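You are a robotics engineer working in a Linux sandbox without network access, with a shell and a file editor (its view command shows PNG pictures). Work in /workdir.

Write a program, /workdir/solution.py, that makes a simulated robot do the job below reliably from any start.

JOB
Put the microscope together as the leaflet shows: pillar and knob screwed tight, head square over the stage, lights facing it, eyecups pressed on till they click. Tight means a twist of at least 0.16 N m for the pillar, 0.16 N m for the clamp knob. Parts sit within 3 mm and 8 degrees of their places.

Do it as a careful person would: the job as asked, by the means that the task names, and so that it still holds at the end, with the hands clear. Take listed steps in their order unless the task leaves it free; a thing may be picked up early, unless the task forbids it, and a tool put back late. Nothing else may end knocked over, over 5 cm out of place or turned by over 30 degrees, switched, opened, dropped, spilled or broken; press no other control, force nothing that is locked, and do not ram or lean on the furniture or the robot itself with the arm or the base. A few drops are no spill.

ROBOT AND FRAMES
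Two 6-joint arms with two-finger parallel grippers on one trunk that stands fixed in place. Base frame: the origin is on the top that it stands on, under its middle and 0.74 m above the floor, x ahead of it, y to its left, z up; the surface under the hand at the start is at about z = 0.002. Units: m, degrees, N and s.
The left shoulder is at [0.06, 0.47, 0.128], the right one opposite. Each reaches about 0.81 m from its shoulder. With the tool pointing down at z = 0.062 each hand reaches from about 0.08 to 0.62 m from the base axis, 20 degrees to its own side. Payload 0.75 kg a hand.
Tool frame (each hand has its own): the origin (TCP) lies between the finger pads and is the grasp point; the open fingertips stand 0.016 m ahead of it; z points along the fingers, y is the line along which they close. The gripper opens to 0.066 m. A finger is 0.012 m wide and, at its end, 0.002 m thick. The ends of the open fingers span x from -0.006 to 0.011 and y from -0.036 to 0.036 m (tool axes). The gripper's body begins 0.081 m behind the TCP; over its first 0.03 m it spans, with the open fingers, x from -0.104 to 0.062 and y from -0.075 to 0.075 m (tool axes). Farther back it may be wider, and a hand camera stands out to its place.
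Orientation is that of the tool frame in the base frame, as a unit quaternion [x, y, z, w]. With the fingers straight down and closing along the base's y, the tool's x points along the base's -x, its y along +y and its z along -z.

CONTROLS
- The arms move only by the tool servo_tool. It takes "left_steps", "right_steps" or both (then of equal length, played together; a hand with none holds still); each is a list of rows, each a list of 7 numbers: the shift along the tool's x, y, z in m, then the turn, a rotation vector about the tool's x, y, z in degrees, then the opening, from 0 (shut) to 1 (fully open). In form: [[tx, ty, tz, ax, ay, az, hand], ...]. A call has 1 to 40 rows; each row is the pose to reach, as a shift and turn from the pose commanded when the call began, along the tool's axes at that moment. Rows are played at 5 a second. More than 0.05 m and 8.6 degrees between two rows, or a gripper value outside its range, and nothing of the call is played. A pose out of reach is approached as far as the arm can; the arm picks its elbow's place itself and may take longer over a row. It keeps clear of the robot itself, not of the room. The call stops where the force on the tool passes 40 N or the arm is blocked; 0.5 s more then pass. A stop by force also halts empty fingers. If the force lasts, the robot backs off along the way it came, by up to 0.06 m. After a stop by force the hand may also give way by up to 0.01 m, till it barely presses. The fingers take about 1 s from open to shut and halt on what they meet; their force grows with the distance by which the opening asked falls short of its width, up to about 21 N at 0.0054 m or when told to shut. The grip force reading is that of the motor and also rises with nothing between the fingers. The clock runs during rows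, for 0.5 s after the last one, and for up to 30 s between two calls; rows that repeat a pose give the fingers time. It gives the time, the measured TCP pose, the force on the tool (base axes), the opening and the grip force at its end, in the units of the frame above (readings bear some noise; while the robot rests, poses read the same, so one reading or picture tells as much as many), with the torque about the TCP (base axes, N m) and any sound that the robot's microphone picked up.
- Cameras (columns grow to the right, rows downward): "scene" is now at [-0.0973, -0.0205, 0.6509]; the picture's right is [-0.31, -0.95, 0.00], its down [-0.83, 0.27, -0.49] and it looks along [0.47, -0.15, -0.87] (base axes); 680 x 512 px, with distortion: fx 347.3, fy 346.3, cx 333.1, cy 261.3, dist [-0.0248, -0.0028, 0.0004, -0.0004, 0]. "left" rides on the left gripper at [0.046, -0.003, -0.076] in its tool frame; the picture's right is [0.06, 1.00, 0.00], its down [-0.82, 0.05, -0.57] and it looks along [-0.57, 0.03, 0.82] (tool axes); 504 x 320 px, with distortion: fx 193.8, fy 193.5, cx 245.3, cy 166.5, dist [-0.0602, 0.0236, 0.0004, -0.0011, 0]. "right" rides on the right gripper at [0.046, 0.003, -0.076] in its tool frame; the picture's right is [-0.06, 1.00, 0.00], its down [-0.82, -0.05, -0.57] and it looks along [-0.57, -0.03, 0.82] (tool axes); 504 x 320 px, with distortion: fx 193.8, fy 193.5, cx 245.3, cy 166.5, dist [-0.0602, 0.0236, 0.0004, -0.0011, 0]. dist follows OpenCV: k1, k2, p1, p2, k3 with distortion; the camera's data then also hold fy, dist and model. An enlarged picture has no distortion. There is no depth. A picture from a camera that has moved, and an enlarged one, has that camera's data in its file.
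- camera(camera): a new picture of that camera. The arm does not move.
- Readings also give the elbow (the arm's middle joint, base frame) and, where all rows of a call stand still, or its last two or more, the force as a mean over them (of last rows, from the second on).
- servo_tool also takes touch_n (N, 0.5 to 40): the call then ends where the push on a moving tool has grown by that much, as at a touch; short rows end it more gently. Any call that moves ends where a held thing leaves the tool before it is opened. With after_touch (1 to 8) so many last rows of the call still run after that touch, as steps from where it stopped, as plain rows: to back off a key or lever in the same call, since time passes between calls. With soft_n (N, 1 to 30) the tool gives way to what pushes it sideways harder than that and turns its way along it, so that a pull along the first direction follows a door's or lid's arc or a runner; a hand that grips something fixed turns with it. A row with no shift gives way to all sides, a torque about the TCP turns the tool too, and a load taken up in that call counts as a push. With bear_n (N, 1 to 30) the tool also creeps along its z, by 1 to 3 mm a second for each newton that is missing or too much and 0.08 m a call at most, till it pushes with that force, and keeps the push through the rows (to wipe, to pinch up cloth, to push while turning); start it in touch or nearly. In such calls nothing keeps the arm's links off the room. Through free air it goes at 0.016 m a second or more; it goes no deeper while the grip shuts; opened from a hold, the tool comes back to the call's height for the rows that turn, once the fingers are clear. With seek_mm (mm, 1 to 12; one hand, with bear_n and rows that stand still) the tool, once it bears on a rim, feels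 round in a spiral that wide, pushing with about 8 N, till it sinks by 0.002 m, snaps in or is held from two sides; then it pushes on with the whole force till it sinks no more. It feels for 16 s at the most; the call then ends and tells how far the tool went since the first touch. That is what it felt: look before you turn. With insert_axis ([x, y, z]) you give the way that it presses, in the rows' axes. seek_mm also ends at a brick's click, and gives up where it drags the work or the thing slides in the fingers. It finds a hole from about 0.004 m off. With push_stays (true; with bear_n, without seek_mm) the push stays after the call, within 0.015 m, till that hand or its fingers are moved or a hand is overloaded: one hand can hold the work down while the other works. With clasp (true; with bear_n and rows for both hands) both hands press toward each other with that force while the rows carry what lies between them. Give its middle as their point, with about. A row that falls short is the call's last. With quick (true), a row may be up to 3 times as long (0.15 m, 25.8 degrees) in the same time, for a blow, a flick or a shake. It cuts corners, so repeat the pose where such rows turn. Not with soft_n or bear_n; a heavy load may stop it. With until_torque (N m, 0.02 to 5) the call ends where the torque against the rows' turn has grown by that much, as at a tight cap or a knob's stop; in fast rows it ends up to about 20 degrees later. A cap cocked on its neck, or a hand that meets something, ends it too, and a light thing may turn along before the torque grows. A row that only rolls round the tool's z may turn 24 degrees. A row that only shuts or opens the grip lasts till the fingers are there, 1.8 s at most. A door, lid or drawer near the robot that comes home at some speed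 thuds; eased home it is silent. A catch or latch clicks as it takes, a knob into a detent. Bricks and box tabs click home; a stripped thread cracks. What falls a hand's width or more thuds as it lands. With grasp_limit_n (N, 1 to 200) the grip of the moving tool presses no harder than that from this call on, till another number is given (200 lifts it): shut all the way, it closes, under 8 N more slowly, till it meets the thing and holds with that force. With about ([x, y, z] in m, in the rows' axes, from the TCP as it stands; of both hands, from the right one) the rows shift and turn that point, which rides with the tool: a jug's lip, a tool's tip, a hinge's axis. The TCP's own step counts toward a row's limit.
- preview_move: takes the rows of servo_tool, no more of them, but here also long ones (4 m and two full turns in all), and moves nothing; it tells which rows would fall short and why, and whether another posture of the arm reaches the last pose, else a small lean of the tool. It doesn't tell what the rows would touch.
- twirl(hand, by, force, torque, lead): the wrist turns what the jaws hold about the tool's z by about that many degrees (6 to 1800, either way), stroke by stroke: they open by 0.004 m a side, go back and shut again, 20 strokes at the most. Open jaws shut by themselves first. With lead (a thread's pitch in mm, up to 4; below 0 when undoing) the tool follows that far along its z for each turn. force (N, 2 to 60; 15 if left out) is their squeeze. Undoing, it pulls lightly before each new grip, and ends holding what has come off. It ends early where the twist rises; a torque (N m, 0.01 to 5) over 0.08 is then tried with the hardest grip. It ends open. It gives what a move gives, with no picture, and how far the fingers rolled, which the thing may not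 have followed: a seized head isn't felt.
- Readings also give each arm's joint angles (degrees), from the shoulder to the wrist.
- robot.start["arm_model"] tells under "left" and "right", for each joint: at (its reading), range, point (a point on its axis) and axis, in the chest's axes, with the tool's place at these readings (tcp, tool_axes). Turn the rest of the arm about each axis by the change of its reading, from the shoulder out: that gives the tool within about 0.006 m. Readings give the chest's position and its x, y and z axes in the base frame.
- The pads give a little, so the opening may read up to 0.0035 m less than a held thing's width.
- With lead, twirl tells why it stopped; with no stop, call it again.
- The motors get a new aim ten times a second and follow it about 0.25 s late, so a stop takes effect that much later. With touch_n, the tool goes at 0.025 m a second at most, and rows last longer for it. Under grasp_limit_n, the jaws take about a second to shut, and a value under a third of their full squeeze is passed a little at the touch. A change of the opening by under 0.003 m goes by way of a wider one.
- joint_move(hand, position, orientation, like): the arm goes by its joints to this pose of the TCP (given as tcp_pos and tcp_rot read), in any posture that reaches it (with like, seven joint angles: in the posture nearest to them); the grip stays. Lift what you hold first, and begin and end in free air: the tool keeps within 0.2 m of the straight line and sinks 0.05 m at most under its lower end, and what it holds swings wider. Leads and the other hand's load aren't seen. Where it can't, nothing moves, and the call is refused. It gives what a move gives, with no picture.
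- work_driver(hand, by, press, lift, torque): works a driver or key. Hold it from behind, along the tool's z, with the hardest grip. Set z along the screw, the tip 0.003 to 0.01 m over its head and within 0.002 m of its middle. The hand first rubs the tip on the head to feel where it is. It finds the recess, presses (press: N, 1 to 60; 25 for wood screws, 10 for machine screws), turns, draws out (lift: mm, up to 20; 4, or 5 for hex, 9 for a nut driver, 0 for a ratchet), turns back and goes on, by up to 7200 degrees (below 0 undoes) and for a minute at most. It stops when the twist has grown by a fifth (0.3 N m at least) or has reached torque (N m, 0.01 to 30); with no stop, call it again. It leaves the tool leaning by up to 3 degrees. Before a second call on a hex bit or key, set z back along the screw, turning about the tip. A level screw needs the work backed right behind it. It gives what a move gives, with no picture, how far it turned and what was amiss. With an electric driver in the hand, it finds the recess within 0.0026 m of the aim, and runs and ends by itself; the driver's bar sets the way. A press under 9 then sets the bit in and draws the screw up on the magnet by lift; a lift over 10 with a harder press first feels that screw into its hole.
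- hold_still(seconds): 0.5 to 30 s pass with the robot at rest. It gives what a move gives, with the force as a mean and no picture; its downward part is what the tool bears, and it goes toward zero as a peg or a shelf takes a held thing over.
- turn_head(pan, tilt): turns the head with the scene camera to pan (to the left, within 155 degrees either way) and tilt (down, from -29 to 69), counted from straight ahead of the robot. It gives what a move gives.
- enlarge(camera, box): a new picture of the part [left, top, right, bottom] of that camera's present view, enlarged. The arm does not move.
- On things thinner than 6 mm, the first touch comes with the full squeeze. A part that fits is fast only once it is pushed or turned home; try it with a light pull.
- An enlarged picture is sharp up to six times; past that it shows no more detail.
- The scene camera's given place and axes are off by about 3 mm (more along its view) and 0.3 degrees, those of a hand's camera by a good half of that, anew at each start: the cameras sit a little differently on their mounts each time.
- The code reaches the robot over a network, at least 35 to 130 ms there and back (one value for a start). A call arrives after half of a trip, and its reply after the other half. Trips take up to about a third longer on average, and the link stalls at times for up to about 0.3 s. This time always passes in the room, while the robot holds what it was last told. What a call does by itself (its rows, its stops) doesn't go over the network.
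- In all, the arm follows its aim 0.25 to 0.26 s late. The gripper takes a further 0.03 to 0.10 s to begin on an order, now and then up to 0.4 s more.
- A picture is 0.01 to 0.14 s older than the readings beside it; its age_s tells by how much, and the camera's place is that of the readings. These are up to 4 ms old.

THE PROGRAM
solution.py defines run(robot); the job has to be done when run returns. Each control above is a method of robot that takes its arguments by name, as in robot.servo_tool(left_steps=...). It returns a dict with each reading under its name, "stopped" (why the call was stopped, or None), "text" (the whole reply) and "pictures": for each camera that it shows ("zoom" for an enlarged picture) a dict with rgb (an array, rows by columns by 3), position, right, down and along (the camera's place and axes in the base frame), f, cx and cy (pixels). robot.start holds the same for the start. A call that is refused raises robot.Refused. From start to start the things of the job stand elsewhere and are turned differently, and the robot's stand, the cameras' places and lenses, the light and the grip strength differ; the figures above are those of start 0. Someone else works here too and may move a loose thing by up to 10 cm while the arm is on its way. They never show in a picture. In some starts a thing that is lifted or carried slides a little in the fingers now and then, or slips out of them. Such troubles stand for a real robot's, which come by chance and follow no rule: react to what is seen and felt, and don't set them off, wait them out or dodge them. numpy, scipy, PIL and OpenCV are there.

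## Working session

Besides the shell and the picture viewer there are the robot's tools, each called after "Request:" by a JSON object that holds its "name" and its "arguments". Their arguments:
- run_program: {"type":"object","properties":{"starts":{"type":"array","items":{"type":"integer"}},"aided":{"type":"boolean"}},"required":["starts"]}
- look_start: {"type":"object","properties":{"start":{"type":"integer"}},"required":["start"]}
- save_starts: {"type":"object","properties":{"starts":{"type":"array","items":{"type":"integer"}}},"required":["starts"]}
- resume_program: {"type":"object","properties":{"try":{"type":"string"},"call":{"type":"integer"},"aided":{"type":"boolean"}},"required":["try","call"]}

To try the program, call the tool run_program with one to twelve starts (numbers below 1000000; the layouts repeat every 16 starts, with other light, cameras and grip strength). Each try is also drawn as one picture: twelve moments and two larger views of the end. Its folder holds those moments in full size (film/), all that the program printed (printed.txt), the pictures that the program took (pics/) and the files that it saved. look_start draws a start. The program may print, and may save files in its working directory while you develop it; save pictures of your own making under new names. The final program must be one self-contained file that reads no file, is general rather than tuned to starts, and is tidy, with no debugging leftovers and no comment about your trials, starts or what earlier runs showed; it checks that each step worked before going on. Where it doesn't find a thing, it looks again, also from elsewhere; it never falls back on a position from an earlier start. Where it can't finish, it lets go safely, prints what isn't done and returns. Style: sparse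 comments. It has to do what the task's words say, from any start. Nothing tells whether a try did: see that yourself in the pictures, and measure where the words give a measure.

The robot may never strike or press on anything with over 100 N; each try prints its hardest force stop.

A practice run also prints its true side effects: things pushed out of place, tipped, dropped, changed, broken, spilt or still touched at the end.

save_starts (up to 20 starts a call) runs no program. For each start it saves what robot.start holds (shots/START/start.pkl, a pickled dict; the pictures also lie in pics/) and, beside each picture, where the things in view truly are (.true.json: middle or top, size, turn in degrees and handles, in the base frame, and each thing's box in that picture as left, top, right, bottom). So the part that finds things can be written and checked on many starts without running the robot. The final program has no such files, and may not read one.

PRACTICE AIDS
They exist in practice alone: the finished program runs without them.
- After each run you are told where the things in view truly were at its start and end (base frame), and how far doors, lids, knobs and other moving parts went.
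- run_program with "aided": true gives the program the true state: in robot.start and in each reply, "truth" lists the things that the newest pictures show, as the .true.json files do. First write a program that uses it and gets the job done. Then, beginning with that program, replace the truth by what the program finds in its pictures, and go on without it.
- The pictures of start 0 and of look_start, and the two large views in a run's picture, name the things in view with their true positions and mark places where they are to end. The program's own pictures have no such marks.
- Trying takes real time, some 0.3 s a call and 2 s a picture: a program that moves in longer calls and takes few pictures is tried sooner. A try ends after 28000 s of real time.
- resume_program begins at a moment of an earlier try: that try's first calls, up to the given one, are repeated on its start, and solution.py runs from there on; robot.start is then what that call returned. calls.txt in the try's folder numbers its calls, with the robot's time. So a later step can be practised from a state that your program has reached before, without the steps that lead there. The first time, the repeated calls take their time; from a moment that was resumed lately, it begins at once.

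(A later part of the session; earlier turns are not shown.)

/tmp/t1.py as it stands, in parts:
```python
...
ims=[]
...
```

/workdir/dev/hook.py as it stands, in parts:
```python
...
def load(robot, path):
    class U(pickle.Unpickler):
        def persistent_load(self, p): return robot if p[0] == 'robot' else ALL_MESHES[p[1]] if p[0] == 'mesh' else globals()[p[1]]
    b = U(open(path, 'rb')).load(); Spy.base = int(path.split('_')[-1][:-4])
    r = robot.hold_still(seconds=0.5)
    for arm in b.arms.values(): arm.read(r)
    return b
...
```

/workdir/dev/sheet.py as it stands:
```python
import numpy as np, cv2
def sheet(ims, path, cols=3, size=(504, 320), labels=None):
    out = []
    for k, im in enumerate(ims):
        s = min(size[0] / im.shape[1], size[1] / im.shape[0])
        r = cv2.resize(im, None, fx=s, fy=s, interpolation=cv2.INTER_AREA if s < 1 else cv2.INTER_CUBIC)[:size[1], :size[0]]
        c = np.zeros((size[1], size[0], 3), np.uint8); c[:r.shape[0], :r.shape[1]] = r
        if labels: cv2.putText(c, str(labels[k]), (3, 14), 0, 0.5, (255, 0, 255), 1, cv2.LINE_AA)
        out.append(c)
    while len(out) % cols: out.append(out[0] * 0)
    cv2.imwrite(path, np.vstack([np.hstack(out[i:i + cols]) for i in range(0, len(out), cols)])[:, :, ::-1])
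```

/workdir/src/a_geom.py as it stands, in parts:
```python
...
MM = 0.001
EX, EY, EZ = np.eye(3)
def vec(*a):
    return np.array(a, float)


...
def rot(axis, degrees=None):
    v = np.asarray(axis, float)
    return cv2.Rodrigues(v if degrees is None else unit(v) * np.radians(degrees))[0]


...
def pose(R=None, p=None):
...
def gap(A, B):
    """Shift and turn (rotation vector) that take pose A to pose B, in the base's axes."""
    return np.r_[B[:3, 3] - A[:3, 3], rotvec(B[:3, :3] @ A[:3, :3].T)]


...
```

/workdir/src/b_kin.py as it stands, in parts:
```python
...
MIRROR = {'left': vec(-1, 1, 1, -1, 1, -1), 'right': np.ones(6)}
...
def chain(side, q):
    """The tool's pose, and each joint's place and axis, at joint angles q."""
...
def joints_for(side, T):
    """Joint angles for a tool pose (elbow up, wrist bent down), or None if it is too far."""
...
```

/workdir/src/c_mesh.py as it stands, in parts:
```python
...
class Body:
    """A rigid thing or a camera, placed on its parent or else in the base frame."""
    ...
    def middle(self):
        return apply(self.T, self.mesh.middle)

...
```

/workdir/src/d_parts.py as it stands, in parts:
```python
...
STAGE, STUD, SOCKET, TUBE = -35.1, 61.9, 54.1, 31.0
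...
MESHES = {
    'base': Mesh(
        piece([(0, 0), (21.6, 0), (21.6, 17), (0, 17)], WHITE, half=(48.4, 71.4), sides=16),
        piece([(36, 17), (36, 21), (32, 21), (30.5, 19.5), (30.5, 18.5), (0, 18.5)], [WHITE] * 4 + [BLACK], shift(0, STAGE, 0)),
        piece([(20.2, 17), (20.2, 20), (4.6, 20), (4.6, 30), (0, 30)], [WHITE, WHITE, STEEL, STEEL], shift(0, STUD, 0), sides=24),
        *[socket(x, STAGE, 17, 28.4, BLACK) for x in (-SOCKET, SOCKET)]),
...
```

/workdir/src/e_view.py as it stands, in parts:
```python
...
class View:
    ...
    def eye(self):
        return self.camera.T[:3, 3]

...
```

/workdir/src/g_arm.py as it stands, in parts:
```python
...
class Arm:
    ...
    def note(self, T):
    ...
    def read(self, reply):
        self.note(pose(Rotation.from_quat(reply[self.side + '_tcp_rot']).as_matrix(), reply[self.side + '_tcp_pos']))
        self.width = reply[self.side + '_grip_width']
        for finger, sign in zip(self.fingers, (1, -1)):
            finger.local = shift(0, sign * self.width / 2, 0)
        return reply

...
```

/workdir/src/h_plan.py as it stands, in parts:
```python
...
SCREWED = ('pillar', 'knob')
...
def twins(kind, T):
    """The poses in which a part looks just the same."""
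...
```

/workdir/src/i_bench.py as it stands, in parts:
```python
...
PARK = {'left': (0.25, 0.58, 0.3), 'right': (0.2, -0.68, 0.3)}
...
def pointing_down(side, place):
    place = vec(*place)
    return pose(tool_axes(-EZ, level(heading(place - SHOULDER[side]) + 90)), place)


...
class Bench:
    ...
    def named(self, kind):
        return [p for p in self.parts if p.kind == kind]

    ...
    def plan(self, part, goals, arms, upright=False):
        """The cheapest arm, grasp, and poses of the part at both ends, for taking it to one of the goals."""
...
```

View /tmp/a.png

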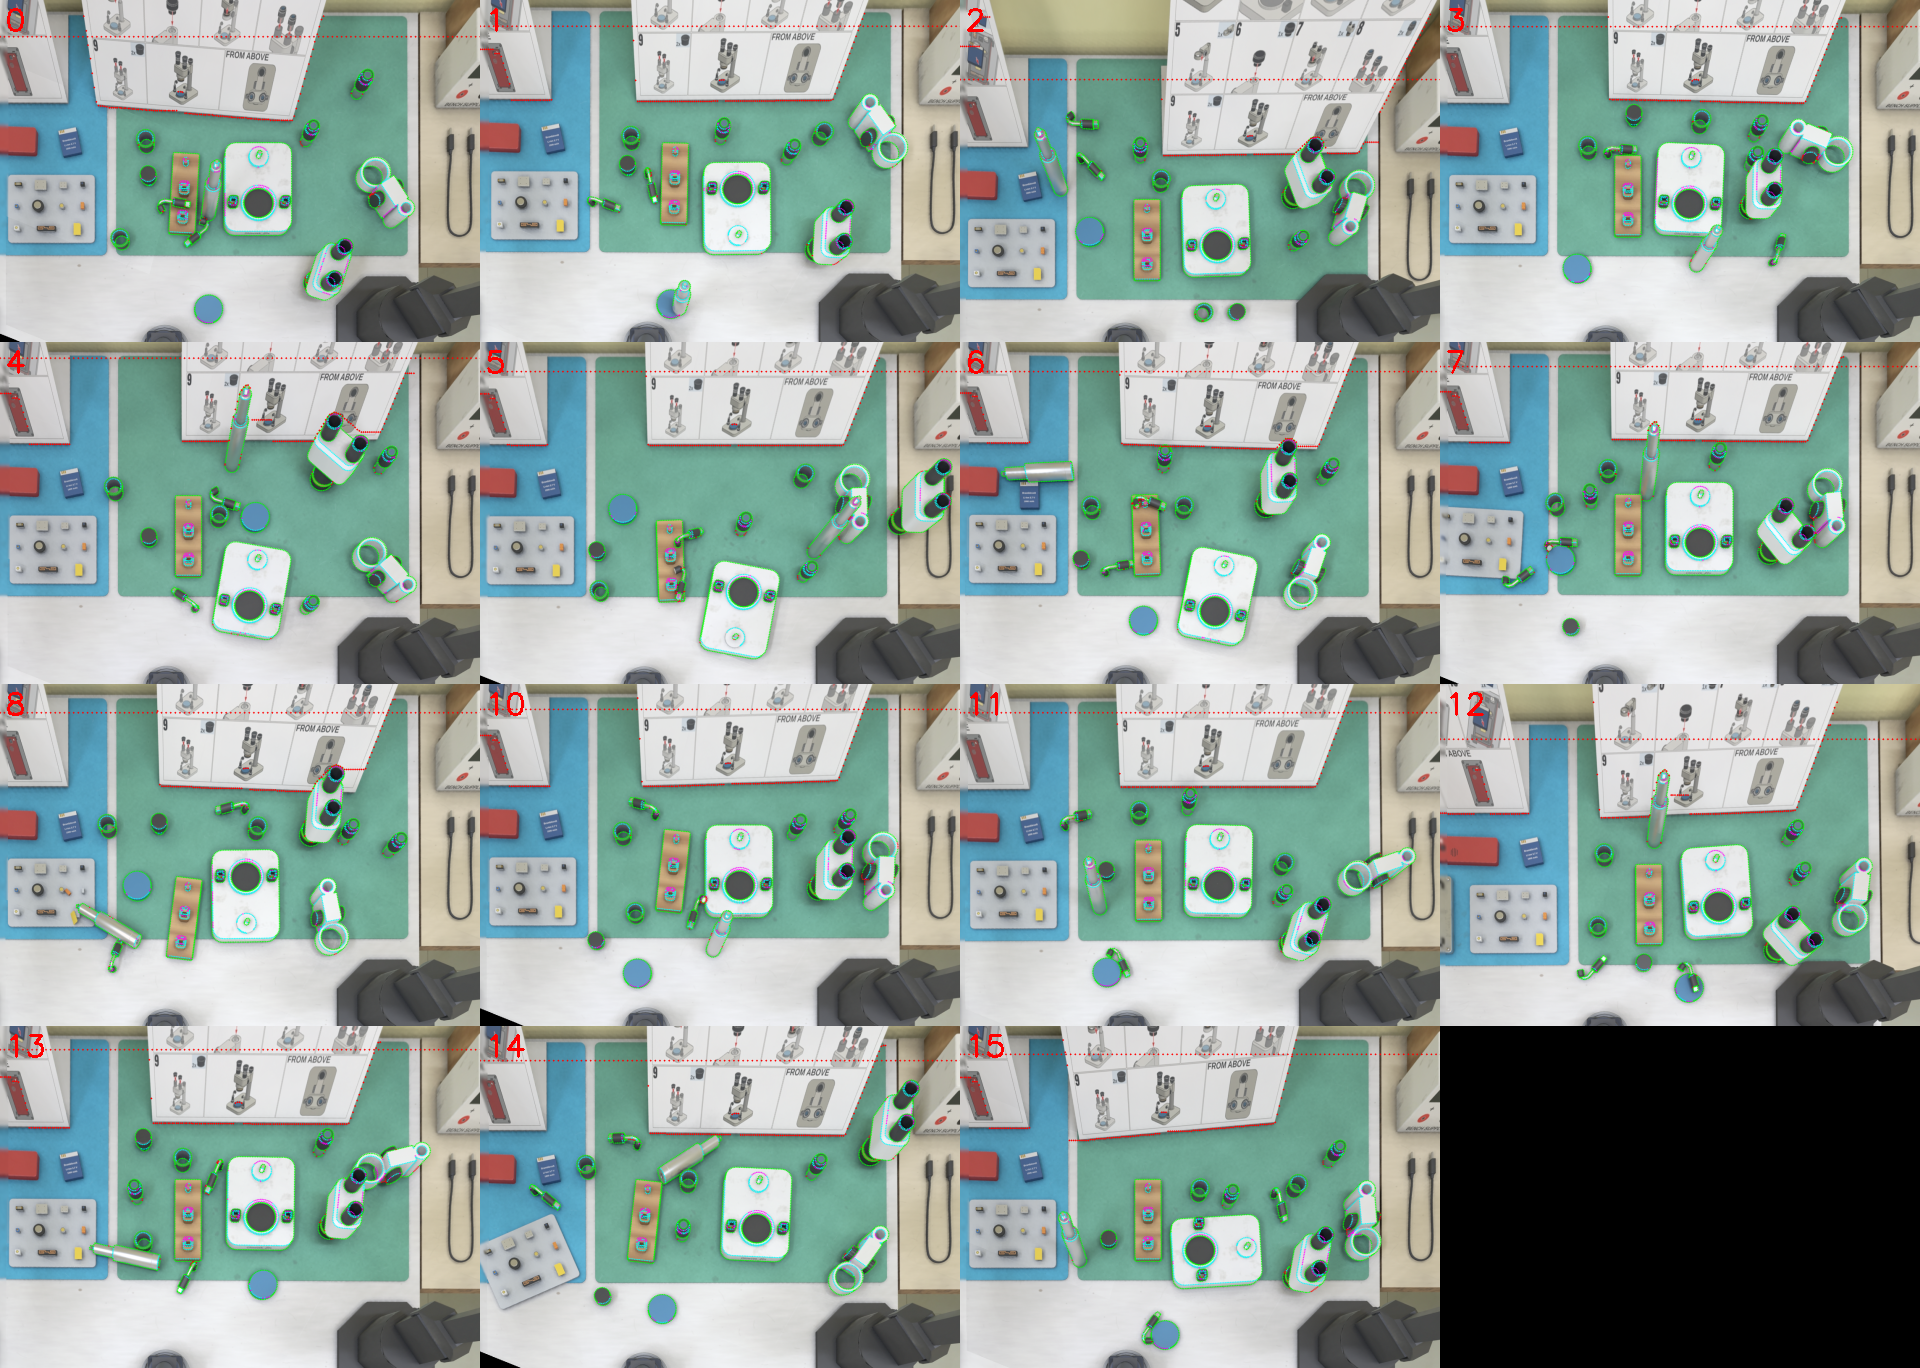

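```bash
cd /workdir; cat > dev/off.py <<'E'
import os; os.environ['OMP_NUM_THREADS']=os.environ['OPENBLAS_NUM_THREADS']='1'
exec(open('/workdir/dev/lib.py').read())
class Fake:
    def __init__(s,n): s.start=pickle.load(open(f'/workdir/shots/{n}/start.pkl','rb'))
def offline(n):
    b=Bench(Fake(n)); L=pickle.load(open(f'/workdir/dev/layout{n}.pkl','rb'))
    b.parts=[Body(MESHES[k],T,kind=k) for k,T in L['parts']]; b.walls=L['walls']; b.scene=Body(None,L['cam']); b.base=b.named('base')[0]
    for arm in b.arms.values(): arm.note(pointing_down(arm.side,PARK[arm.side]))
    return b
E
cat > dev/t_plan.py <<'E'
exec(open('/workdir/dev/off.py').read())
def S(x,y,z,yaw=0): return pose(rot(EZ,yaw),vec(x,y,z)*MM)
for n in eval(sys.argv[1]):
    b=offline(n); B=b.base.T; H=B@S(0,STAGE,102.7); out=[]; t0=time.time()
    steps=[('plate',0,B@S(0,STAGE,19)),('light',0,B@S(SOCKET,STAGE,19.5,180)),('light',1,B@S(-SOCKET,STAGE,19.5)),('pillar',0,B@S(0,STUD,20)),('bracket',0,B@S(0,STAGE,115)),('knob',0,B@S(0,STUD,159.5)),('head',0,H),
      ('eyepiece',0,H@S(TUBE,0,84.2)),('eyepiece',1,H@S(-TUBE,0,84.2)),('eyecup',0,H@S(TUBE,0,117)),('eyecup',1,H@S(-TUBE,0,117))]
    for kind,i,G in steps:
        p=b.named(kind)[i]
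        c,r=b.plan(p,twins(kind,G),list(b.arms.values()),kind in SCREWED)
        out.append(f"{kind[:4]}({p.middle[0]:.2f},{p.middle[1]:.2f}) "+(f"{c:.1f}{r[0].side[0]}{r[1].lean:.0f}" if r else 'NONE'))
        p.T=G
    print(n,f'{time.time()-t0:.0f}s base({B[0,3]:.2f},{B[1,3]:.2f})',' '.join(out),flush=True)
E
(python dev/t_plan.py "[0,1,2,3,4,5,6,7]" >/tmp/o1 & python dev/t_plan.py "[8,10,11,12,13,14,15]" > /tmp/o2; wait); cat /tmp/o1 /tmp/o2
```

```text
0 77s base(0.34,-0.19) plat(0.09,-0.09) NONE ligh(0.25,-0.06) NONE ligh(0.31,-0.02) NONE pill(0.30,-0.09) 0.0r0 brac(0.33,-0.45) 0.4r15 knob(0.37,0.04) NONE head(0.15,-0.32) 1.7r8 eyep(0.56,-0.41) 1.3r8 eyep(0.45,-0.30) 1.5r-8 eyec(0.24,0.10) 0.4r15 eyec(0.44,0.04) 2.9r38
8 71s base(0.29,-0.17) plat(0.32,0.06) NONE ligh(0.48,-0.14) 2.7r38 ligh(0.17,0.11) NONE pill(0.23,0.12) NONE brac(0.24,-0.34) 0.5r0 knob(0.44,0.01) NONE head(0.43,-0.31) 1.4r0 eyep(0.40,-0.48) 1.5r-8 eyep(0.42,-0.38) 1.3r0 eyec(0.44,-0.19) 0.2r8 eyec(0.44,0.12) NONE
10 66s base(0.35,-0.20) plat(0.13,0.02) NONE ligh(0.48,0.00) NONE ligh(0.26,-0.11) NONE pill(0.18,-0.14) 0.4r0 brac(0.34,-0.49) 0.3r-8 knob(0.20,0.10) NONE head(0.32,-0.37) 1.4r0 eyep(0.44,-0.42) 1.3r8 eyep(0.43,-0.32) 1.5r-8 eyec(0.26,0.02) 0.2r8 eyec(0.43,0.05) 2.3r30Traceback (most recent call last):
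  File "/workdir/dev/t_plan.py", line 4, in <module>
    b=offline(n); B=b.base.T; H=B@S(0,STAGE,102.7); out=[]; t0=time.time()
  File "<string>", line 6, in offline
  File "/workdir/src/i_bench.py", line 48, in __init__
    self.arms = {side: Arm(robot, side) for side in ('right', 'left')}
                       ~~~^^^^^^^^^^^^^
  File "/workdir/src/g_arm.py", line 53, in __init__
    self.read(robot.start)
    ~~~~~~~~~^^^^^^^^^^^^^
  File "/workdir/src/g_arm.py", line 83, in read
    self.note(pose(Rotation.from_quat(reply[self.side + '_tcp_rot']).as_matrix(), reply[self.side + '_tcp_pos']))
    ~~~~~~~~~^^^^^^^^^^^^^^^^^^^^^^^^^^^^^^^^^^^^^^^^^^^^^^^^^^^^^^^^^^^^^^^^^^^^^^^^^^^^^^^^^^^^^^^^^^^^^^^^^^^^
  File "/workdir/src/g_arm.py", line 75, in note
    raise Trouble(f'the {self.side} arm is stretched out')
Trouble: the left arm is stretched out
Traceback (most recent call last):
  File "/workdir/dev/t_plan.py", line 4, in <module>
    b=offline(n); B=b.base.T; H=B@S(0,STAGE,102.7); out=[]; t0=time.time()
  File "<string>", line 6, in offline
  File "/workdir/src/i_bench.py", line 48, in __init__
    self.arms = {side: Arm(robot, side) for side in ('right', 'left')}
                       ~~~^^^^^^^^^^^^^
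  File "/workdir/src/g_arm.py", line 53, in __init__
    self.read(robot.start)
    ~~~~~~~~~^^^^^^^^^^^^^
  File "/workdir/src/g_arm.py", line 83, in read
    self.note(pose(Rotation.from_quat(reply[self.side + '_tcp_rot']).as_matrix(), reply[self.side + '_tcp_pos']))
    ~~~~~~~~~^^^^^^^^^^^^^^^^^^^^^^^^^^^^^^^^^^^^^^^^^^^^^^^^^^^^^^^^^^^^^^^^^^^^^^^^^^^^^^^^^^^^^^^^^^^^^^^^^^^^
  File "/workdir/src/g_arm.py", line 75, in note
    raise Trouble(f'the {self.side} arm is stretched out')
Trouble: the left arm is stretched out
```

```bash
cd /workdir; cat > /tmp/t.py <<'E'
exec(open('/workdir/dev/off.py').read())
for n in range(16):
    s=Fake(n).start
    for side in ('left','right'):
        T=pose(Rotation.from_quat(s[side+'_tcp_rot']).as_matrix(), s[side+'_tcp_pos'])
        j=np.array(s[side+'_joint angles']); q=np.delete(j,2)*MIRROR[side]
        print(n,side,s[side+'_tcp_pos'],j,joints_for(side,T), gap(chain(side,q)[0],T)*1000 )
print(s.keys())
E
python /tmp/t.py
```

```text
0 left [0.3947, 0.4702, 0.2018] [ 0.1 -3.7  0.  99.4 -0.1 85.5 -0.3] [-0.04 -3.77 99.42  0.12 85.5   0.3 ] [-0.14  0.44  0.31  0.31 -0.95  1.13]
0 right [0.2789, -0.3125, 0.3343] [ 35.8 -13.    0.   83.5   0.  110.6  35.6] [ 35.73 -13.1   83.53   0.   110.55  35.62] [-0.03 -0.4   0.31  1.19 -1.6  -1.49]
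1 left [0.2875, -0.0062, 0.2141] [ 64.5  46.8   0.   18.8   0.1 115.8  64. ] None [ 0.44  0.57  0.48  0.69 -0.06  1.46]
1 right [0.31, -0.2813, 0.3093] [ 37.1  -6.3   0.   81.5   0.  105.8  36.9] [ 37.03  -6.33  81.56   0.02 105.76  36.81] [ 0.14 -0.27 -0.14  0.51  0.06  0.51]
2 left [0.3959, 0.4712, 0.2721] [-0.2 -3.1  0.  85.3  0.  99.1 -0.3] [ 0.2  -3.28 85.4   0.   99.02  0.2 ] [-0.47  0.03  0.53  0.12 -2.69  1.74]
2 right [0.3472, -0.4304, 0.2799] [  7.8 -11.8   0.   93.    0.1  99.9   7.7] [  7.83 -11.86  93.05   0.03  99.85   7.72] [-0.08 -0.1   0.04 -1.12 -1.26 -0.02]
3 left [0.2872, -0.006, 0.2134] [ 64.4  45.9   0.   20.7   0.1 114.8  63.9] [-64.44  45.68  21.01  -0.13 114.64 -64.03] [-0.5  -0.03  0.51 -1.29 -0.1   1.45]
3 right [0.3931, -0.3545, 0.2163] [19.1 -0.5  0.  92.9 -0.1 88.9 19.4] [19.15 -0.55 92.9  -0.05 88.88 19.39] [-0.18  0.46  0.3   1.14 -0.84  1.17]
4 left [0.2878, -0.0092, 0.2145] [ 64.5  49.7   0.   13.    0.1 118.3  64. ] None [-0.4  -0.06  0.6  -1.06 -2.98  1.52]
4 right [0.313, -0.4087, 0.3464] [ 13.7 -13.9   0.   81.8  -0.1 113.   13.7] [ 13.63 -14.    81.92  -0.01 113.02  13.62] [-0.64 -0.2  -0.12  1.29  1.12  0.66]
5 left [0.395, 0.4714, 0.2362] [-0.2 -3.8  0.  93.   0.  92.1 -0.3] [ 0.24 -3.98 93.08  0.   92.05  0.24] [-0.42  0.23  0.64  0.12 -2.69  1.74]
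5 right [0.2882, -0.3773, 0.2436] [ 22.1 -20.6   0.  108.1   0.   93.6  21.9] [ 22.09 -20.71 108.08   0.02  93.6   21.86] [-0.18 -0.03  0.55  1.2  -1.8   0.51]
6 left [0.347, 0.0579, 0.2141] [ 55.1  33.5   0.   43.4   0.  104.6  54.7] [-55.17  33.44  43.31   0.07 104.74 -54.7 ] [-0.54  0.09  0.99  0.57 -1.05 -1.03]
6 right [0.3279, -0.2604, 0.2833] [ 38.1  -2.    0.   81.9  -0.1 101.3  38. ] [ 38.12  -2.12  81.9   -0.14 101.35  37.98] [-0.39 -0.33  0.73  0.27 -1.43  0.59]
7 left [0.3391, 0.0952, 0.2135] [53.3 23.5  0.  60.   0.  97.9 52.9] [-53.35  23.37  60.14   0.05  97.88 -52.88] [-0.49  0.3   0.29  0.45 -0.66 -1.03]
7 right [0.3136, -0.1609, 0.2155] [50.6  8.6  0.  81.5  0.2 91.  50. ] [50.54  8.45 81.63  0.18 90.96 49.97] [ 0.03 -0.7   0.33  0.54 -0.95 -0.5 ]
8 left [0.3944, 0.4703, 0.202] [ 0.  -3.8  0.  99.4 -0.1 85.5 -0.4] [-0.02 -3.83 99.45  0.12 85.53  0.31] [-0.31 -0.05 -0.08  0.34  0.79  1.13]
8 right [0.2784, -0.219, 0.3215] [ 49.   -1.6   0.   73.9   0.1 108.9  48.8] [ 48.93  -1.7   73.88   0.08 108.95  48.84] [ 0.04 -0.69  0.69  0.68 -1.03 -2.04]
9 left [0.3944, 0.4689, 0.2018] [ 0.3 -3.7  0.  99.4 -0.1 85.5  0.1] [-0.25 -3.82 99.48  0.11 85.49 -0.15] [-0.44  0.31  0.31  0.2  -0.94  1.64]
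9 right [0.3458, -0.3814, 0.323] [ 17.2  -8.2   0.   80.8  -0.1 108.4  17.2] [ 17.31  -8.16  80.81  -0.14 108.47  17.27] [-0.29  0.39 -0.23 -1.25  1.82  0.54]
10 left [0.2879, -0.0035, 0.2136] [ 64.3  44.2   0.   23.9   0.1 113.2  63.8] [-64.31  44.17  23.87   0.04 113.34 -63.84] [ 0.09  0.59  0.41  2.3  -1.4   1.37]
10 right [0.3513, -0.3751, 0.2864] [ 18.1  -8.5   0.   88.4   0.  101.3  17.9] [ 18.05  -8.53  88.4   -0.01 101.22  17.82] [ 0.29 -0.22  0.17  0.48 -1.92  0.51]
11 left [0.3511, 0.0299, 0.2131] [ 56.5  46.1   0.   20.4   0.  114.9  56.1] None [-0.32  0.19  0.63  1.66 -1.55 -1.05]
11 right [0.3503, -0.2266, 0.2162] [40.   4.5  0.  86.7  0.  89.9 39.6] [39.99  4.35 86.87 -0.01 89.83 39.64] [-0.37 -0.5   0.08  0.29 -0.76 -0.98]
12 left [0.3953, 0.469, 0.2026] [ 0.2 -3.7  0.  99.2 -0.1 85.5 -0.4] [-0.24 -3.74 99.24  0.12 85.54  0.32] [-0.34 -0.18  0.08  0.3   0.54  0.62]
12 right [0.3941, -0.4713, 0.2018] [-0.2 -3.7  0.  99.5  0.  85.5 -0.3] [-0.22 -3.88 99.54 -0.   85.48 -0.22] [-0.34 -0.13  0.82 -0.12 -2.69 -1.74]
13 left [0.3959, 0.4686, 0.2764] [ 0.3 -3.   0.  84.3  0.  99.9  0.1] [-0.24 -3.16 84.43 -0.   99.87 -0.12] [-0.67  0.36  0.25 -0.06 -0.94  1.49]
13 right [0.3316, -0.3808, 0.2836] [ 18.2 -12.4   0.   92.9   0.  100.6  18.1] [ 18.26 -12.45  92.91  -0.12 100.65  18.13] [-0.31 -0.2   0.16 -2.02 -0.24  0.27]
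14 left [0.2878, 0.0013, 0.2135] [ 64.1  41.1   0.   29.8   0.  110.4  63.6] [-64.08  41.05  29.75  -0.01 110.47 -63.62] [ 0.06  0.31  0.66 -0.36 -0.01  0.73]
14 right [0.4349, -0.3534, 0.2158] [17.3  7.1  0.  83.4  0.  90.6 17.2] [17.34  7.08 83.4  -0.13 90.63 17.23] [-0.1  -0.2   0.1  -2.3  -0.34  0.28]
15 left [0.3963, 0.4701, 0.2903] [  0.1  -2.5   0.   81.   -0.1 102.7   0.2] [ -0.05  -2.6   81.09   0.11 102.65  -0.25] [-0.35  0.35  0.11  0.26 -0.94  1.89]
15 right [0.2945, -0.3438, 0.2971] [ 28.3 -15.7   0.   93.4   0.  103.3  28.2] [ 28.27 -15.66  93.34   0.03 103.34  28.16] [ 0.11 -0.    0.12  0.26  0.63  0.25]
dict_keys(['stopped', 'text', 'time_s', 'left_tcp_pos', 'left_tcp_rot', 'left_force', 'left_torque', 'left_grip_width', 'left_finger_force', 'left_joint angles', 'left_elbow', 'right_tcp_pos', 'right_tcp_rot', 'right_force', 'right_torque', 'right_grip_width', 'right_finger_force', 'right_joint angles', 'right_elbow', 'chest position', 'chest axes', 'head pan, tilt', 'pictures', 'arm_model'])
```

```bash
cd /workdir; cat dev/exp1.py; ls runs/007_start0 runs/007_start9; sed -n 1,5p runs/007_start0/calls.txt | cut -c1-200
```

```text
import pickle
def run(robot):
    side='right'
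    rng=np.random.default_rng(1)
    def go(T):
        m = joints_for(side, T) * MIRROR[side]
        return robot.joint_move(hand=side, position=T[:3, 3].tolist(), orientation=Rotation.from_matrix(T[:3, :3]).as_quat().tolist(), like=[m[0], m[1], 0, *m[2:]])
    def T_(p, tilt, az, roll=0):
        z = -EZ * np.cos(np.radians(tilt)) + level(az) * np.sin(np.radians(tilt))
        return pose(tool_axes(z, level(az + 90)) @ rot(EZ, roll), p)
    log=[]
    for T in (T_([0.28,-0.25,0.22],0,40), T_([0.4,-0.45,0.2],35,70,30)):
        r=go(T); log.append(('jm',T,r))
        for k in range(3): log.append(('hold',T,robot.hold_still(seconds=1)))
        T0=T
        for k in range(36):
            s=[1,3,10,20][k%4]
            d=np.r_[rng.normal(size=3)*s*MM, np.radians(rng.normal(size=3)*s*.2)]
            N=moved(T,d+0.3*gap(T,T0)*(s>5))
            D=inv(T)@N
            n=3
            rows=[list(D[:3,3]*i/n)+list(np.degrees(rotvec(D))*i/n)+[1] for i in range(1,n+1)]
            r=robot.servo_tool(right_steps=rows); T=N
            log.append(('servo',T,r))
            if k%3==0: log.append(('hold',T,robot.hold_still(seconds=1)))
    print(r['text'])
    pickle.dump(log,open('data.pkl','wb'))
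runs/007_start0:
calls.txt
data.pkl
film
film.png
pics
printed.txt
solution.py

runs/007_start9:
calls.txt
data.pkl
film
film.png
pics
printed.txt
solution.py
1 1.2 s joint_move
2 2.8 s hold_still
3 4.4 s hold_still
4 6.0 s hold_still
5 7.2 s servo_tool
```

```bash
cd /workdir; cat > /tmp/t.py <<'E'
exec(open('/workdir/dev/off.py').read())
import matplotlib; matplotlib.use('Agg'); import matplotlib.pyplot as plt
fig,ax=plt.subplots(2,6,figsize=(20,7))
for row,s in enumerate((0,9)):
    L=pickle.load(open(f'runs/007_start{s}/data.pkl','rb'))
    X=[];Y=[];K=[]
    for i,(kind,T,r) in enumerate(L):
        P=pose(Rotation.from_quat(r['right_tcp_rot']).as_matrix(), r['right_tcp_pos'])
        q=joints_for('right',P); a=joints_for('right',T)
        _,places,axes=chain('right',q)
        tau=np.cross(axes,P[:3,3]-places)@np.array(r['right_force'])+axes@np.array(r['right_torque'])
        X.append(tau);Y.append(a-q);K.append((kind=='hold')+2*(i>=len(L)//2))
    X,Y,K=map(np.array,(X,Y,K))
    for j in range(6):
        ax[row,j].scatter(X[:,j],Y[:,j],c=K,s=12,cmap='jet'); c=np.polyfit(X[:,j],Y[:,j],1); print(s,j,c,np.std(Y[:,j]-np.polyval(c,X[:,j])), [round(float(np.std((Y[:,j]-np.polyval(c,X[:,j]))[K%2==h])),3) for h in (0,1)])
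plt.tight_layout(); plt.savefig('/tmp/a.png',dpi=80)
print(L[-1][2]['text']); print(L[1][2]['text'])
E
python /tmp/t.py
```

```text
Traceback (most recent call last):
  File "/tmp/t.py", line 2, in <module>
    import matplotlib; matplotlib.use('Agg'); import matplotlib.pyplot as plt
    ^^^^^^^^^^^^^^^^^
ModuleNotFoundError: No module named 'matplotlib'
```

```bash
cd /workdir; cat >> dev/lib.py <<'E'
def scatter(x,y,k=None,size=300,title=''):
    im=np.full((size,size,3),255,np.uint8); x=np.array(x,float); y=np.array(y,float)
    u=10+(x-x.min())/(np.ptp(x)+1e-9)*(size-20); v=size-10-(y-y.min())/(np.ptp(y)+1e-9)*(size-40)
    C=[(200,0,0),(0,160,0),(0,0,220),(0,160,200),(160,0,160),(0,0,0)]
    for i in range(len(x)): cv2.circle(im,(int(u[i]),int(v[i])),2,C[int(k[i])%6 if k is not None else 0],-1)
    cv2.putText(im,f'{title} x[{x.min():.2f},{x.max():.2f}] y[{y.min():.2f},{y.max():.2f}]',(3,14),0,.42,(0,0,0),1); cv2.rectangle(im,(0,0),(size-1,size-1),(99,99,99))
    return im
E
cat > /tmp/t.py <<'E'
exec(open('/workdir/dev/off.py').read())
rows=[]
for row,s in enumerate((0,9)):
    L=pickle.load(open(f'runs/007_start{s}/data.pkl','rb'))
    X=[];Y=[];K=[]
    for i,(kind,T,r) in enumerate(L):
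        P=pose(Rotation.from_quat(r['right_tcp_rot']).as_matrix(), r['right_tcp_pos'])
        q=joints_for('right',P); a=joints_for('right',T)
        _,places,axes=chain('right',q)
        tau=np.cross(axes,P[:3,3]-places)@np.array(r['right_force'])+axes@np.array(r['right_torque'])
        X.append(tau);Y.append(a-q);K.append((kind=='hold')+2*(i>=len(L)//2))
    X,Y,K=map(np.array,(X,Y,K)); ims=[]
    for j in range(6):
        ims.append(scatter(X[:,j],Y[:,j],K)); c=np.polyfit(X[:,j],Y[:,j],1); print(s,j,c,np.std(Y[:,j]-np.polyval(c,X[:,j])), [round(float(np.std((Y[:,j]-np.polyval(c,X[:,j]))[K%2==h])),3) for h in (0,1)])
    rows.append(np.hstack(ims))
cv2.imwrite('/tmp/a.png',np.vstack(rows))
print(L[-1][2]['text']); print(L[1][2]['text'])
E
python /tmp/t.py
```

```text
0 0 [-0.22 -0.03] 0.26917083988167134 [0.281, 0.225]
0 1 [-0.08 -0.61] 0.41292338029955516 [0.425, 0.375]
0 2 [-0.36 -0.52] 0.16283832428957656 [0.176, 0.12]
0 3 [0.2  0.22] 0.25999302965578847 [0.271, 0.225]
0 4 [0.1  0.03] 0.17722374083577896 [0.188, 0.147]
0 5 [-4.91 -0.01] 0.25138733529769214 [0.257, 0.237]
9 0 [-0.31 -0.05] 0.2857398231588003 [0.297, 0.248]
9 1 [-0.02 -0.69] 0.421222639105853 [0.443, 0.359]
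9 2 [-0.34 -0.52] 0.19194942045035285 [0.201, 0.155]
9 3 [0.11 0.23] 0.27188431311611444 [0.276, 0.261]
9 4 [0.09 0.01] 0.1646100036701985 [0.176, 0.12]
9 5 [-5.13 -0.07] 0.2588680421064848 [0.274, 0.217]
time_s: 133.7
left_tcp_pos: [0.3943, 0.4686, 0.2016]
left_tcp_rot: [0.001, 1.0, 0.003, -0.01]
left_force: [-0.4, 0.0, -1.2]
left_torque: [0.02, 0.03, 0.01]
left_grip_width: 0.066
left_finger_force: 0.0
left_joint angles: [0.4, -3.8, 0.0, 99.5, -0.3, 85.4, 0.3]
left_elbow: [0.1006, 0.469, 0.4308]
right_tcp_pos: [0.4091, -0.4337, 0.1785]
right_tcp_rot: [-0.291, 0.902, 0.288, 0.136]
right_force: [-4.0, 0.8, -1.1]
right_torque: [0.02, -0.06, 0.01]
right_grip_width: 0.0659
right_finger_force: 0.1
right_joint angles: [-14.0, -0.3, 0.0, 107.9, 37.4, 80.0, -59.0]
right_elbow: [0.1188, -0.4833, 0.4261]
right joints allow a turn about the tool's z of: [230.0, -110.0]
chest position: [0.0001, 0.0001, 0.1281]
chest axes: [[1.0, 0.0, 0.0], [0.0, 1.0, 0.0], [0.0, 0.0, 1.0]]
head pan, tilt: [-19.1, 55.9]
time_s: 2.9
left_tcp_pos: [0.3946, 0.4691, 0.2018]
left_tcp_rot: [0.001, 1.0, 0.002, -0.01]
left_force: [-0.9, -0.3, 0.5]
left_mean force: [-0.67, 0.35, 0.13]
left_torque: [-0.05, 0.02, -0.03]
left_grip_width: 0.066
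left_finger_force: 0.0
left_joint angles: [0.3, -3.7, 0.0, 99.4, -0.2, 85.5, 0.1]
left_elbow: [0.1006, 0.469, 0.4308]
right_tcp_pos: [0.2815, -0.2503, 0.2146]
right_tcp_rot: [-0.338, 0.941, -0.005, -0.008]
right_force: [3.1, 2.9, 2.3]
right_mean force: [3.06, 2.76, 1.77]
right_torque: [0.0, 0.04, -0.07]
right_grip_width: 0.0659
right_finger_force: 0.1
right_joint angles: [44.8, -8.2, 0.0, 101.9, -0.1, 87.4, 5.3]
right_elbow: [0.0708, -0.4548, 0.4324]
chest position: [0.0001, 0.0001, 0.1281]
chest axes: [[1.0, 0.0, 0.0], [0.0, 1.0, 0.0], [0.0, 0.0, 1.0]]
head pan, tilt: [-19.1, 55.9]
```

View /tmp/a.png

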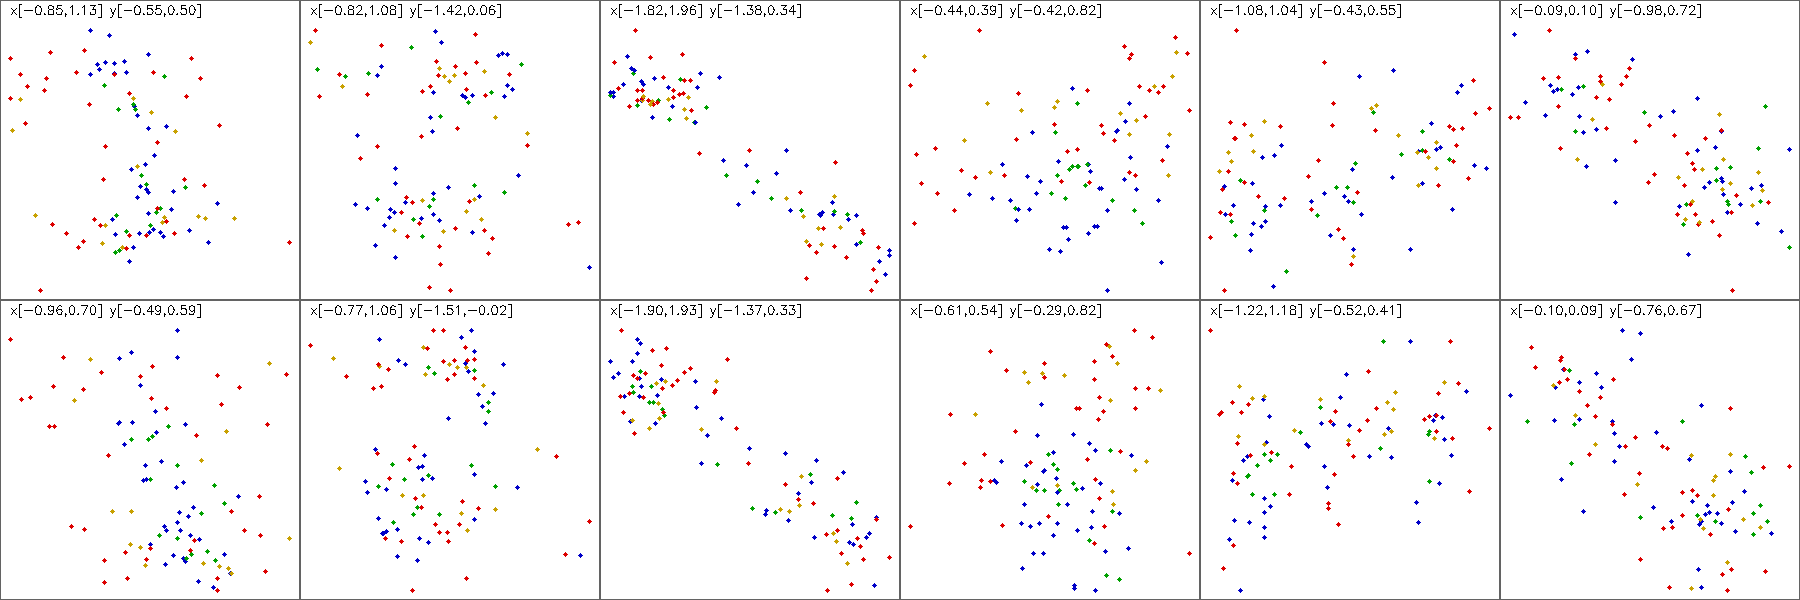

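```bash
cd /workdir; cat > /tmp/t.py <<'E'
exec(open('/workdir/dev/off.py').read())
for row,s in enumerate((0,9)):
    L=pickle.load(open(f'runs/007_start{s}/data.pkl','rb'))
    D=[]
    for i,(kind,T,r) in enumerate(L):
        P=pose(Rotation.from_quat(r['right_tcp_rot']).as_matrix(), r['right_tcp_pos'])
        q=joints_for('right',P); a=joints_for('right',T)
        _,places,axes=chain('right',q)
        D.append((np.cross(axes,P[:3,3]-places),axes,a-q,np.array(r['right_force']),np.array(r['right_torque'])))
    for name,fn in [('posonly',lambda Jv,Jw:np.linalg.pinv(Jv))]+[(f'damp{l}',lambda Jv,Jw,l=l:np.linalg.solve(np.hstack([Jv,Jw]).T@np.hstack([Jv,Jw])+l*np.eye(6),np.hstack([Jv,Jw]).T)[:3]) for l in (0,1e-3,1e-2,1e-1)]:
        X=np.vstack([np.hstack([fn(Jv,Jw)*y,fn(Jv,Jw)]) for Jv,Jw,y,F,Tq in D]); Y=np.concatenate([d[3] for d in D])
        c=np.linalg.lstsq(X,Y,rcond=None)[0]; print(s,name,c[:6],c[6:]/-c[:6],'res',np.std((Y-X@c).reshape(-1,3),0),'of',np.std(Y.reshape(-1,3),0))
    for h in (0,1):
        E_=D[:len(D)//2] if h==0 else D[len(D)//2:]
        X=np.array([np.r_[d[2],1] for d in E_]); Y=np.array([np.r_[d[3],d[4]] for d in E_]); c=np.linalg.lstsq(X,Y,rcond=None)[0]; print(c.T, np.std(Y-X@c,0))
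E
python /tmp/t.py
```

```text
0 posonly [-7.32e-01 -9.46e-01 -3.62e+00 -9.36e-01 -1.73e+00  2.02e+09] [ 0.07 -1.05 -0.39  0.29 -0.5  26.42] res [1.03 1.   0.74] of [3.01 1.77 1.71]
0 damp0 [-0.48 -1.1  -1.34 -0.69  0.15  0.03] [ 0.34 -0.38 -0.42 -0.05 -0.73  2.29] res [1.   0.74 0.68] of [3.01 1.77 1.71]
0 damp0.001 [-0.49 -1.12 -1.38 -0.69  0.14  0.03] [ 0.33 -0.38 -0.43 -0.03 -0.8   2.32] res [1.   0.74 0.68] of [3.01 1.77 1.71]
0 damp0.01 [-0.57 -1.31 -1.76 -0.78  0.04  0.02] [ 0.26 -0.38 -0.43  0.07 -3.26  2.78] res [1.   0.75 0.67] of [3.01 1.77 1.71]
0 damp0.1 [-1.35 -2.97 -5.42 -1.64 -0.89 -0.14] [-0.14 -0.39 -0.46  0.84  0.36  1.91] res [1.01 0.77 0.72] of [3.01 1.77 1.71]
[[ 1.42 -2.98  4.34  0.77  3.33 -0.31  0.43]
 [-0.93 -2.66  3.81 -0.42  3.5  -0.28  0.79]
 [-0.28  0.66  4.47  0.01  0.97 -0.17  2.51]
 [-0.02  0.02 -0.03 -0.16  0.02 -0.    0.  ]
 [-0.01 -0.04  0.03 -0.1  -0.07 -0.04  0.  ]
 [ 0.    0.02  0.    0.05 -0.06  0.13  0.  ]] [0.71 0.75 0.69 0.04 0.04 0.04]
[[-0.47 -2.94  5.67 -1.87  3.63 -0.02  2.06]
 [-1.35  1.03 -1.42  0.75 -1.08  0.01 -0.45]
 [ 0.41  2.16  3.78  0.49  1.07  0.14  2.75]
 [ 0.04  0.    0.02 -0.12  0.03 -0.03  0.04]
 [ 0.02  0.05  0.04  0.06 -0.08 -0.07  0.04]
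 [ 0.05  0.02  0.    0.06 -0.05  0.06 -0.01]] [0.91 0.59 0.6  0.03 0.04 0.04]
9 posonly [-7.21e-01 -1.09e+00 -3.65e+00 -1.15e+00 -2.30e+00 -1.19e+11] [ 0.38 -0.95 -0.45 -0.19 -0.33 -0.3 ] res [1.08 0.96 0.91] of [3.07 1.93 1.54]
9 damp0 [-0.52 -1.24 -1.29 -0.32  0.53  0.08] [ 0.43 -0.61 -0.59 -0.69  0.15  2.79] res [1.08 0.79 0.6 ] of [3.07 1.93 1.54]
9 damp0.001 [-0.53 -1.26 -1.33 -0.32  0.53  0.08] [ 0.43 -0.61 -0.58 -0.7   0.15  2.81] res [1.08 0.79 0.6 ] of [3.07 1.93 1.54]
9 damp0.01 [-0.62 -1.46 -1.7  -0.37  0.45  0.09] [ 0.41 -0.61 -0.58 -0.64  0.19  2.94] res [1.09 0.8  0.63] of [3.07 1.93 1.54]
9 damp0.1 [-1.56 -3.19 -5.29 -1.97 -0.08  0.14] [ 0.23 -0.66 -0.59  0.19 -3.99  3.53] res [1.12 0.82 0.77] of [3.07 1.93 1.54]
[[ 1.44 -3.4   3.78  0.38  3.57 -0.35  0.05]
 [-0.92 -2.47  4.4  -1.42  4.44 -0.78  1.05]
 [-0.37  0.61  4.67 -0.95  3.25  0.08  2.77]
 [ 0.05 -0.01 -0.09 -0.1  -0.12 -0.03 -0.05]
 [-0.01 -0.05  0.01 -0.09  0.01 -0.01 -0.02]
 [ 0.02  0.    0.01  0.08  0.02  0.11  0.01]] [0.63 0.7  0.62 0.04 0.03 0.04]
[[-0.73 -4.24  5.1  -0.52  6.84  0.14  0.29]
 [-1.24  0.93 -1.25 -0.17 -0.9  -0.23  0.02]
 [ 0.14  1.45  3.51  0.91  2.56  0.7   2.01]
 [ 0.01  0.01 -0.01 -0.11  0.02 -0.02  0.02]
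 [ 0.    0.03  0.04  0.03 -0.01 -0.08  0.03]
 [ 0.05  0.03  0.02  0.08 -0.02  0.08  0.01]] [0.8  0.66 0.52 0.03 0.04 0.03]
```

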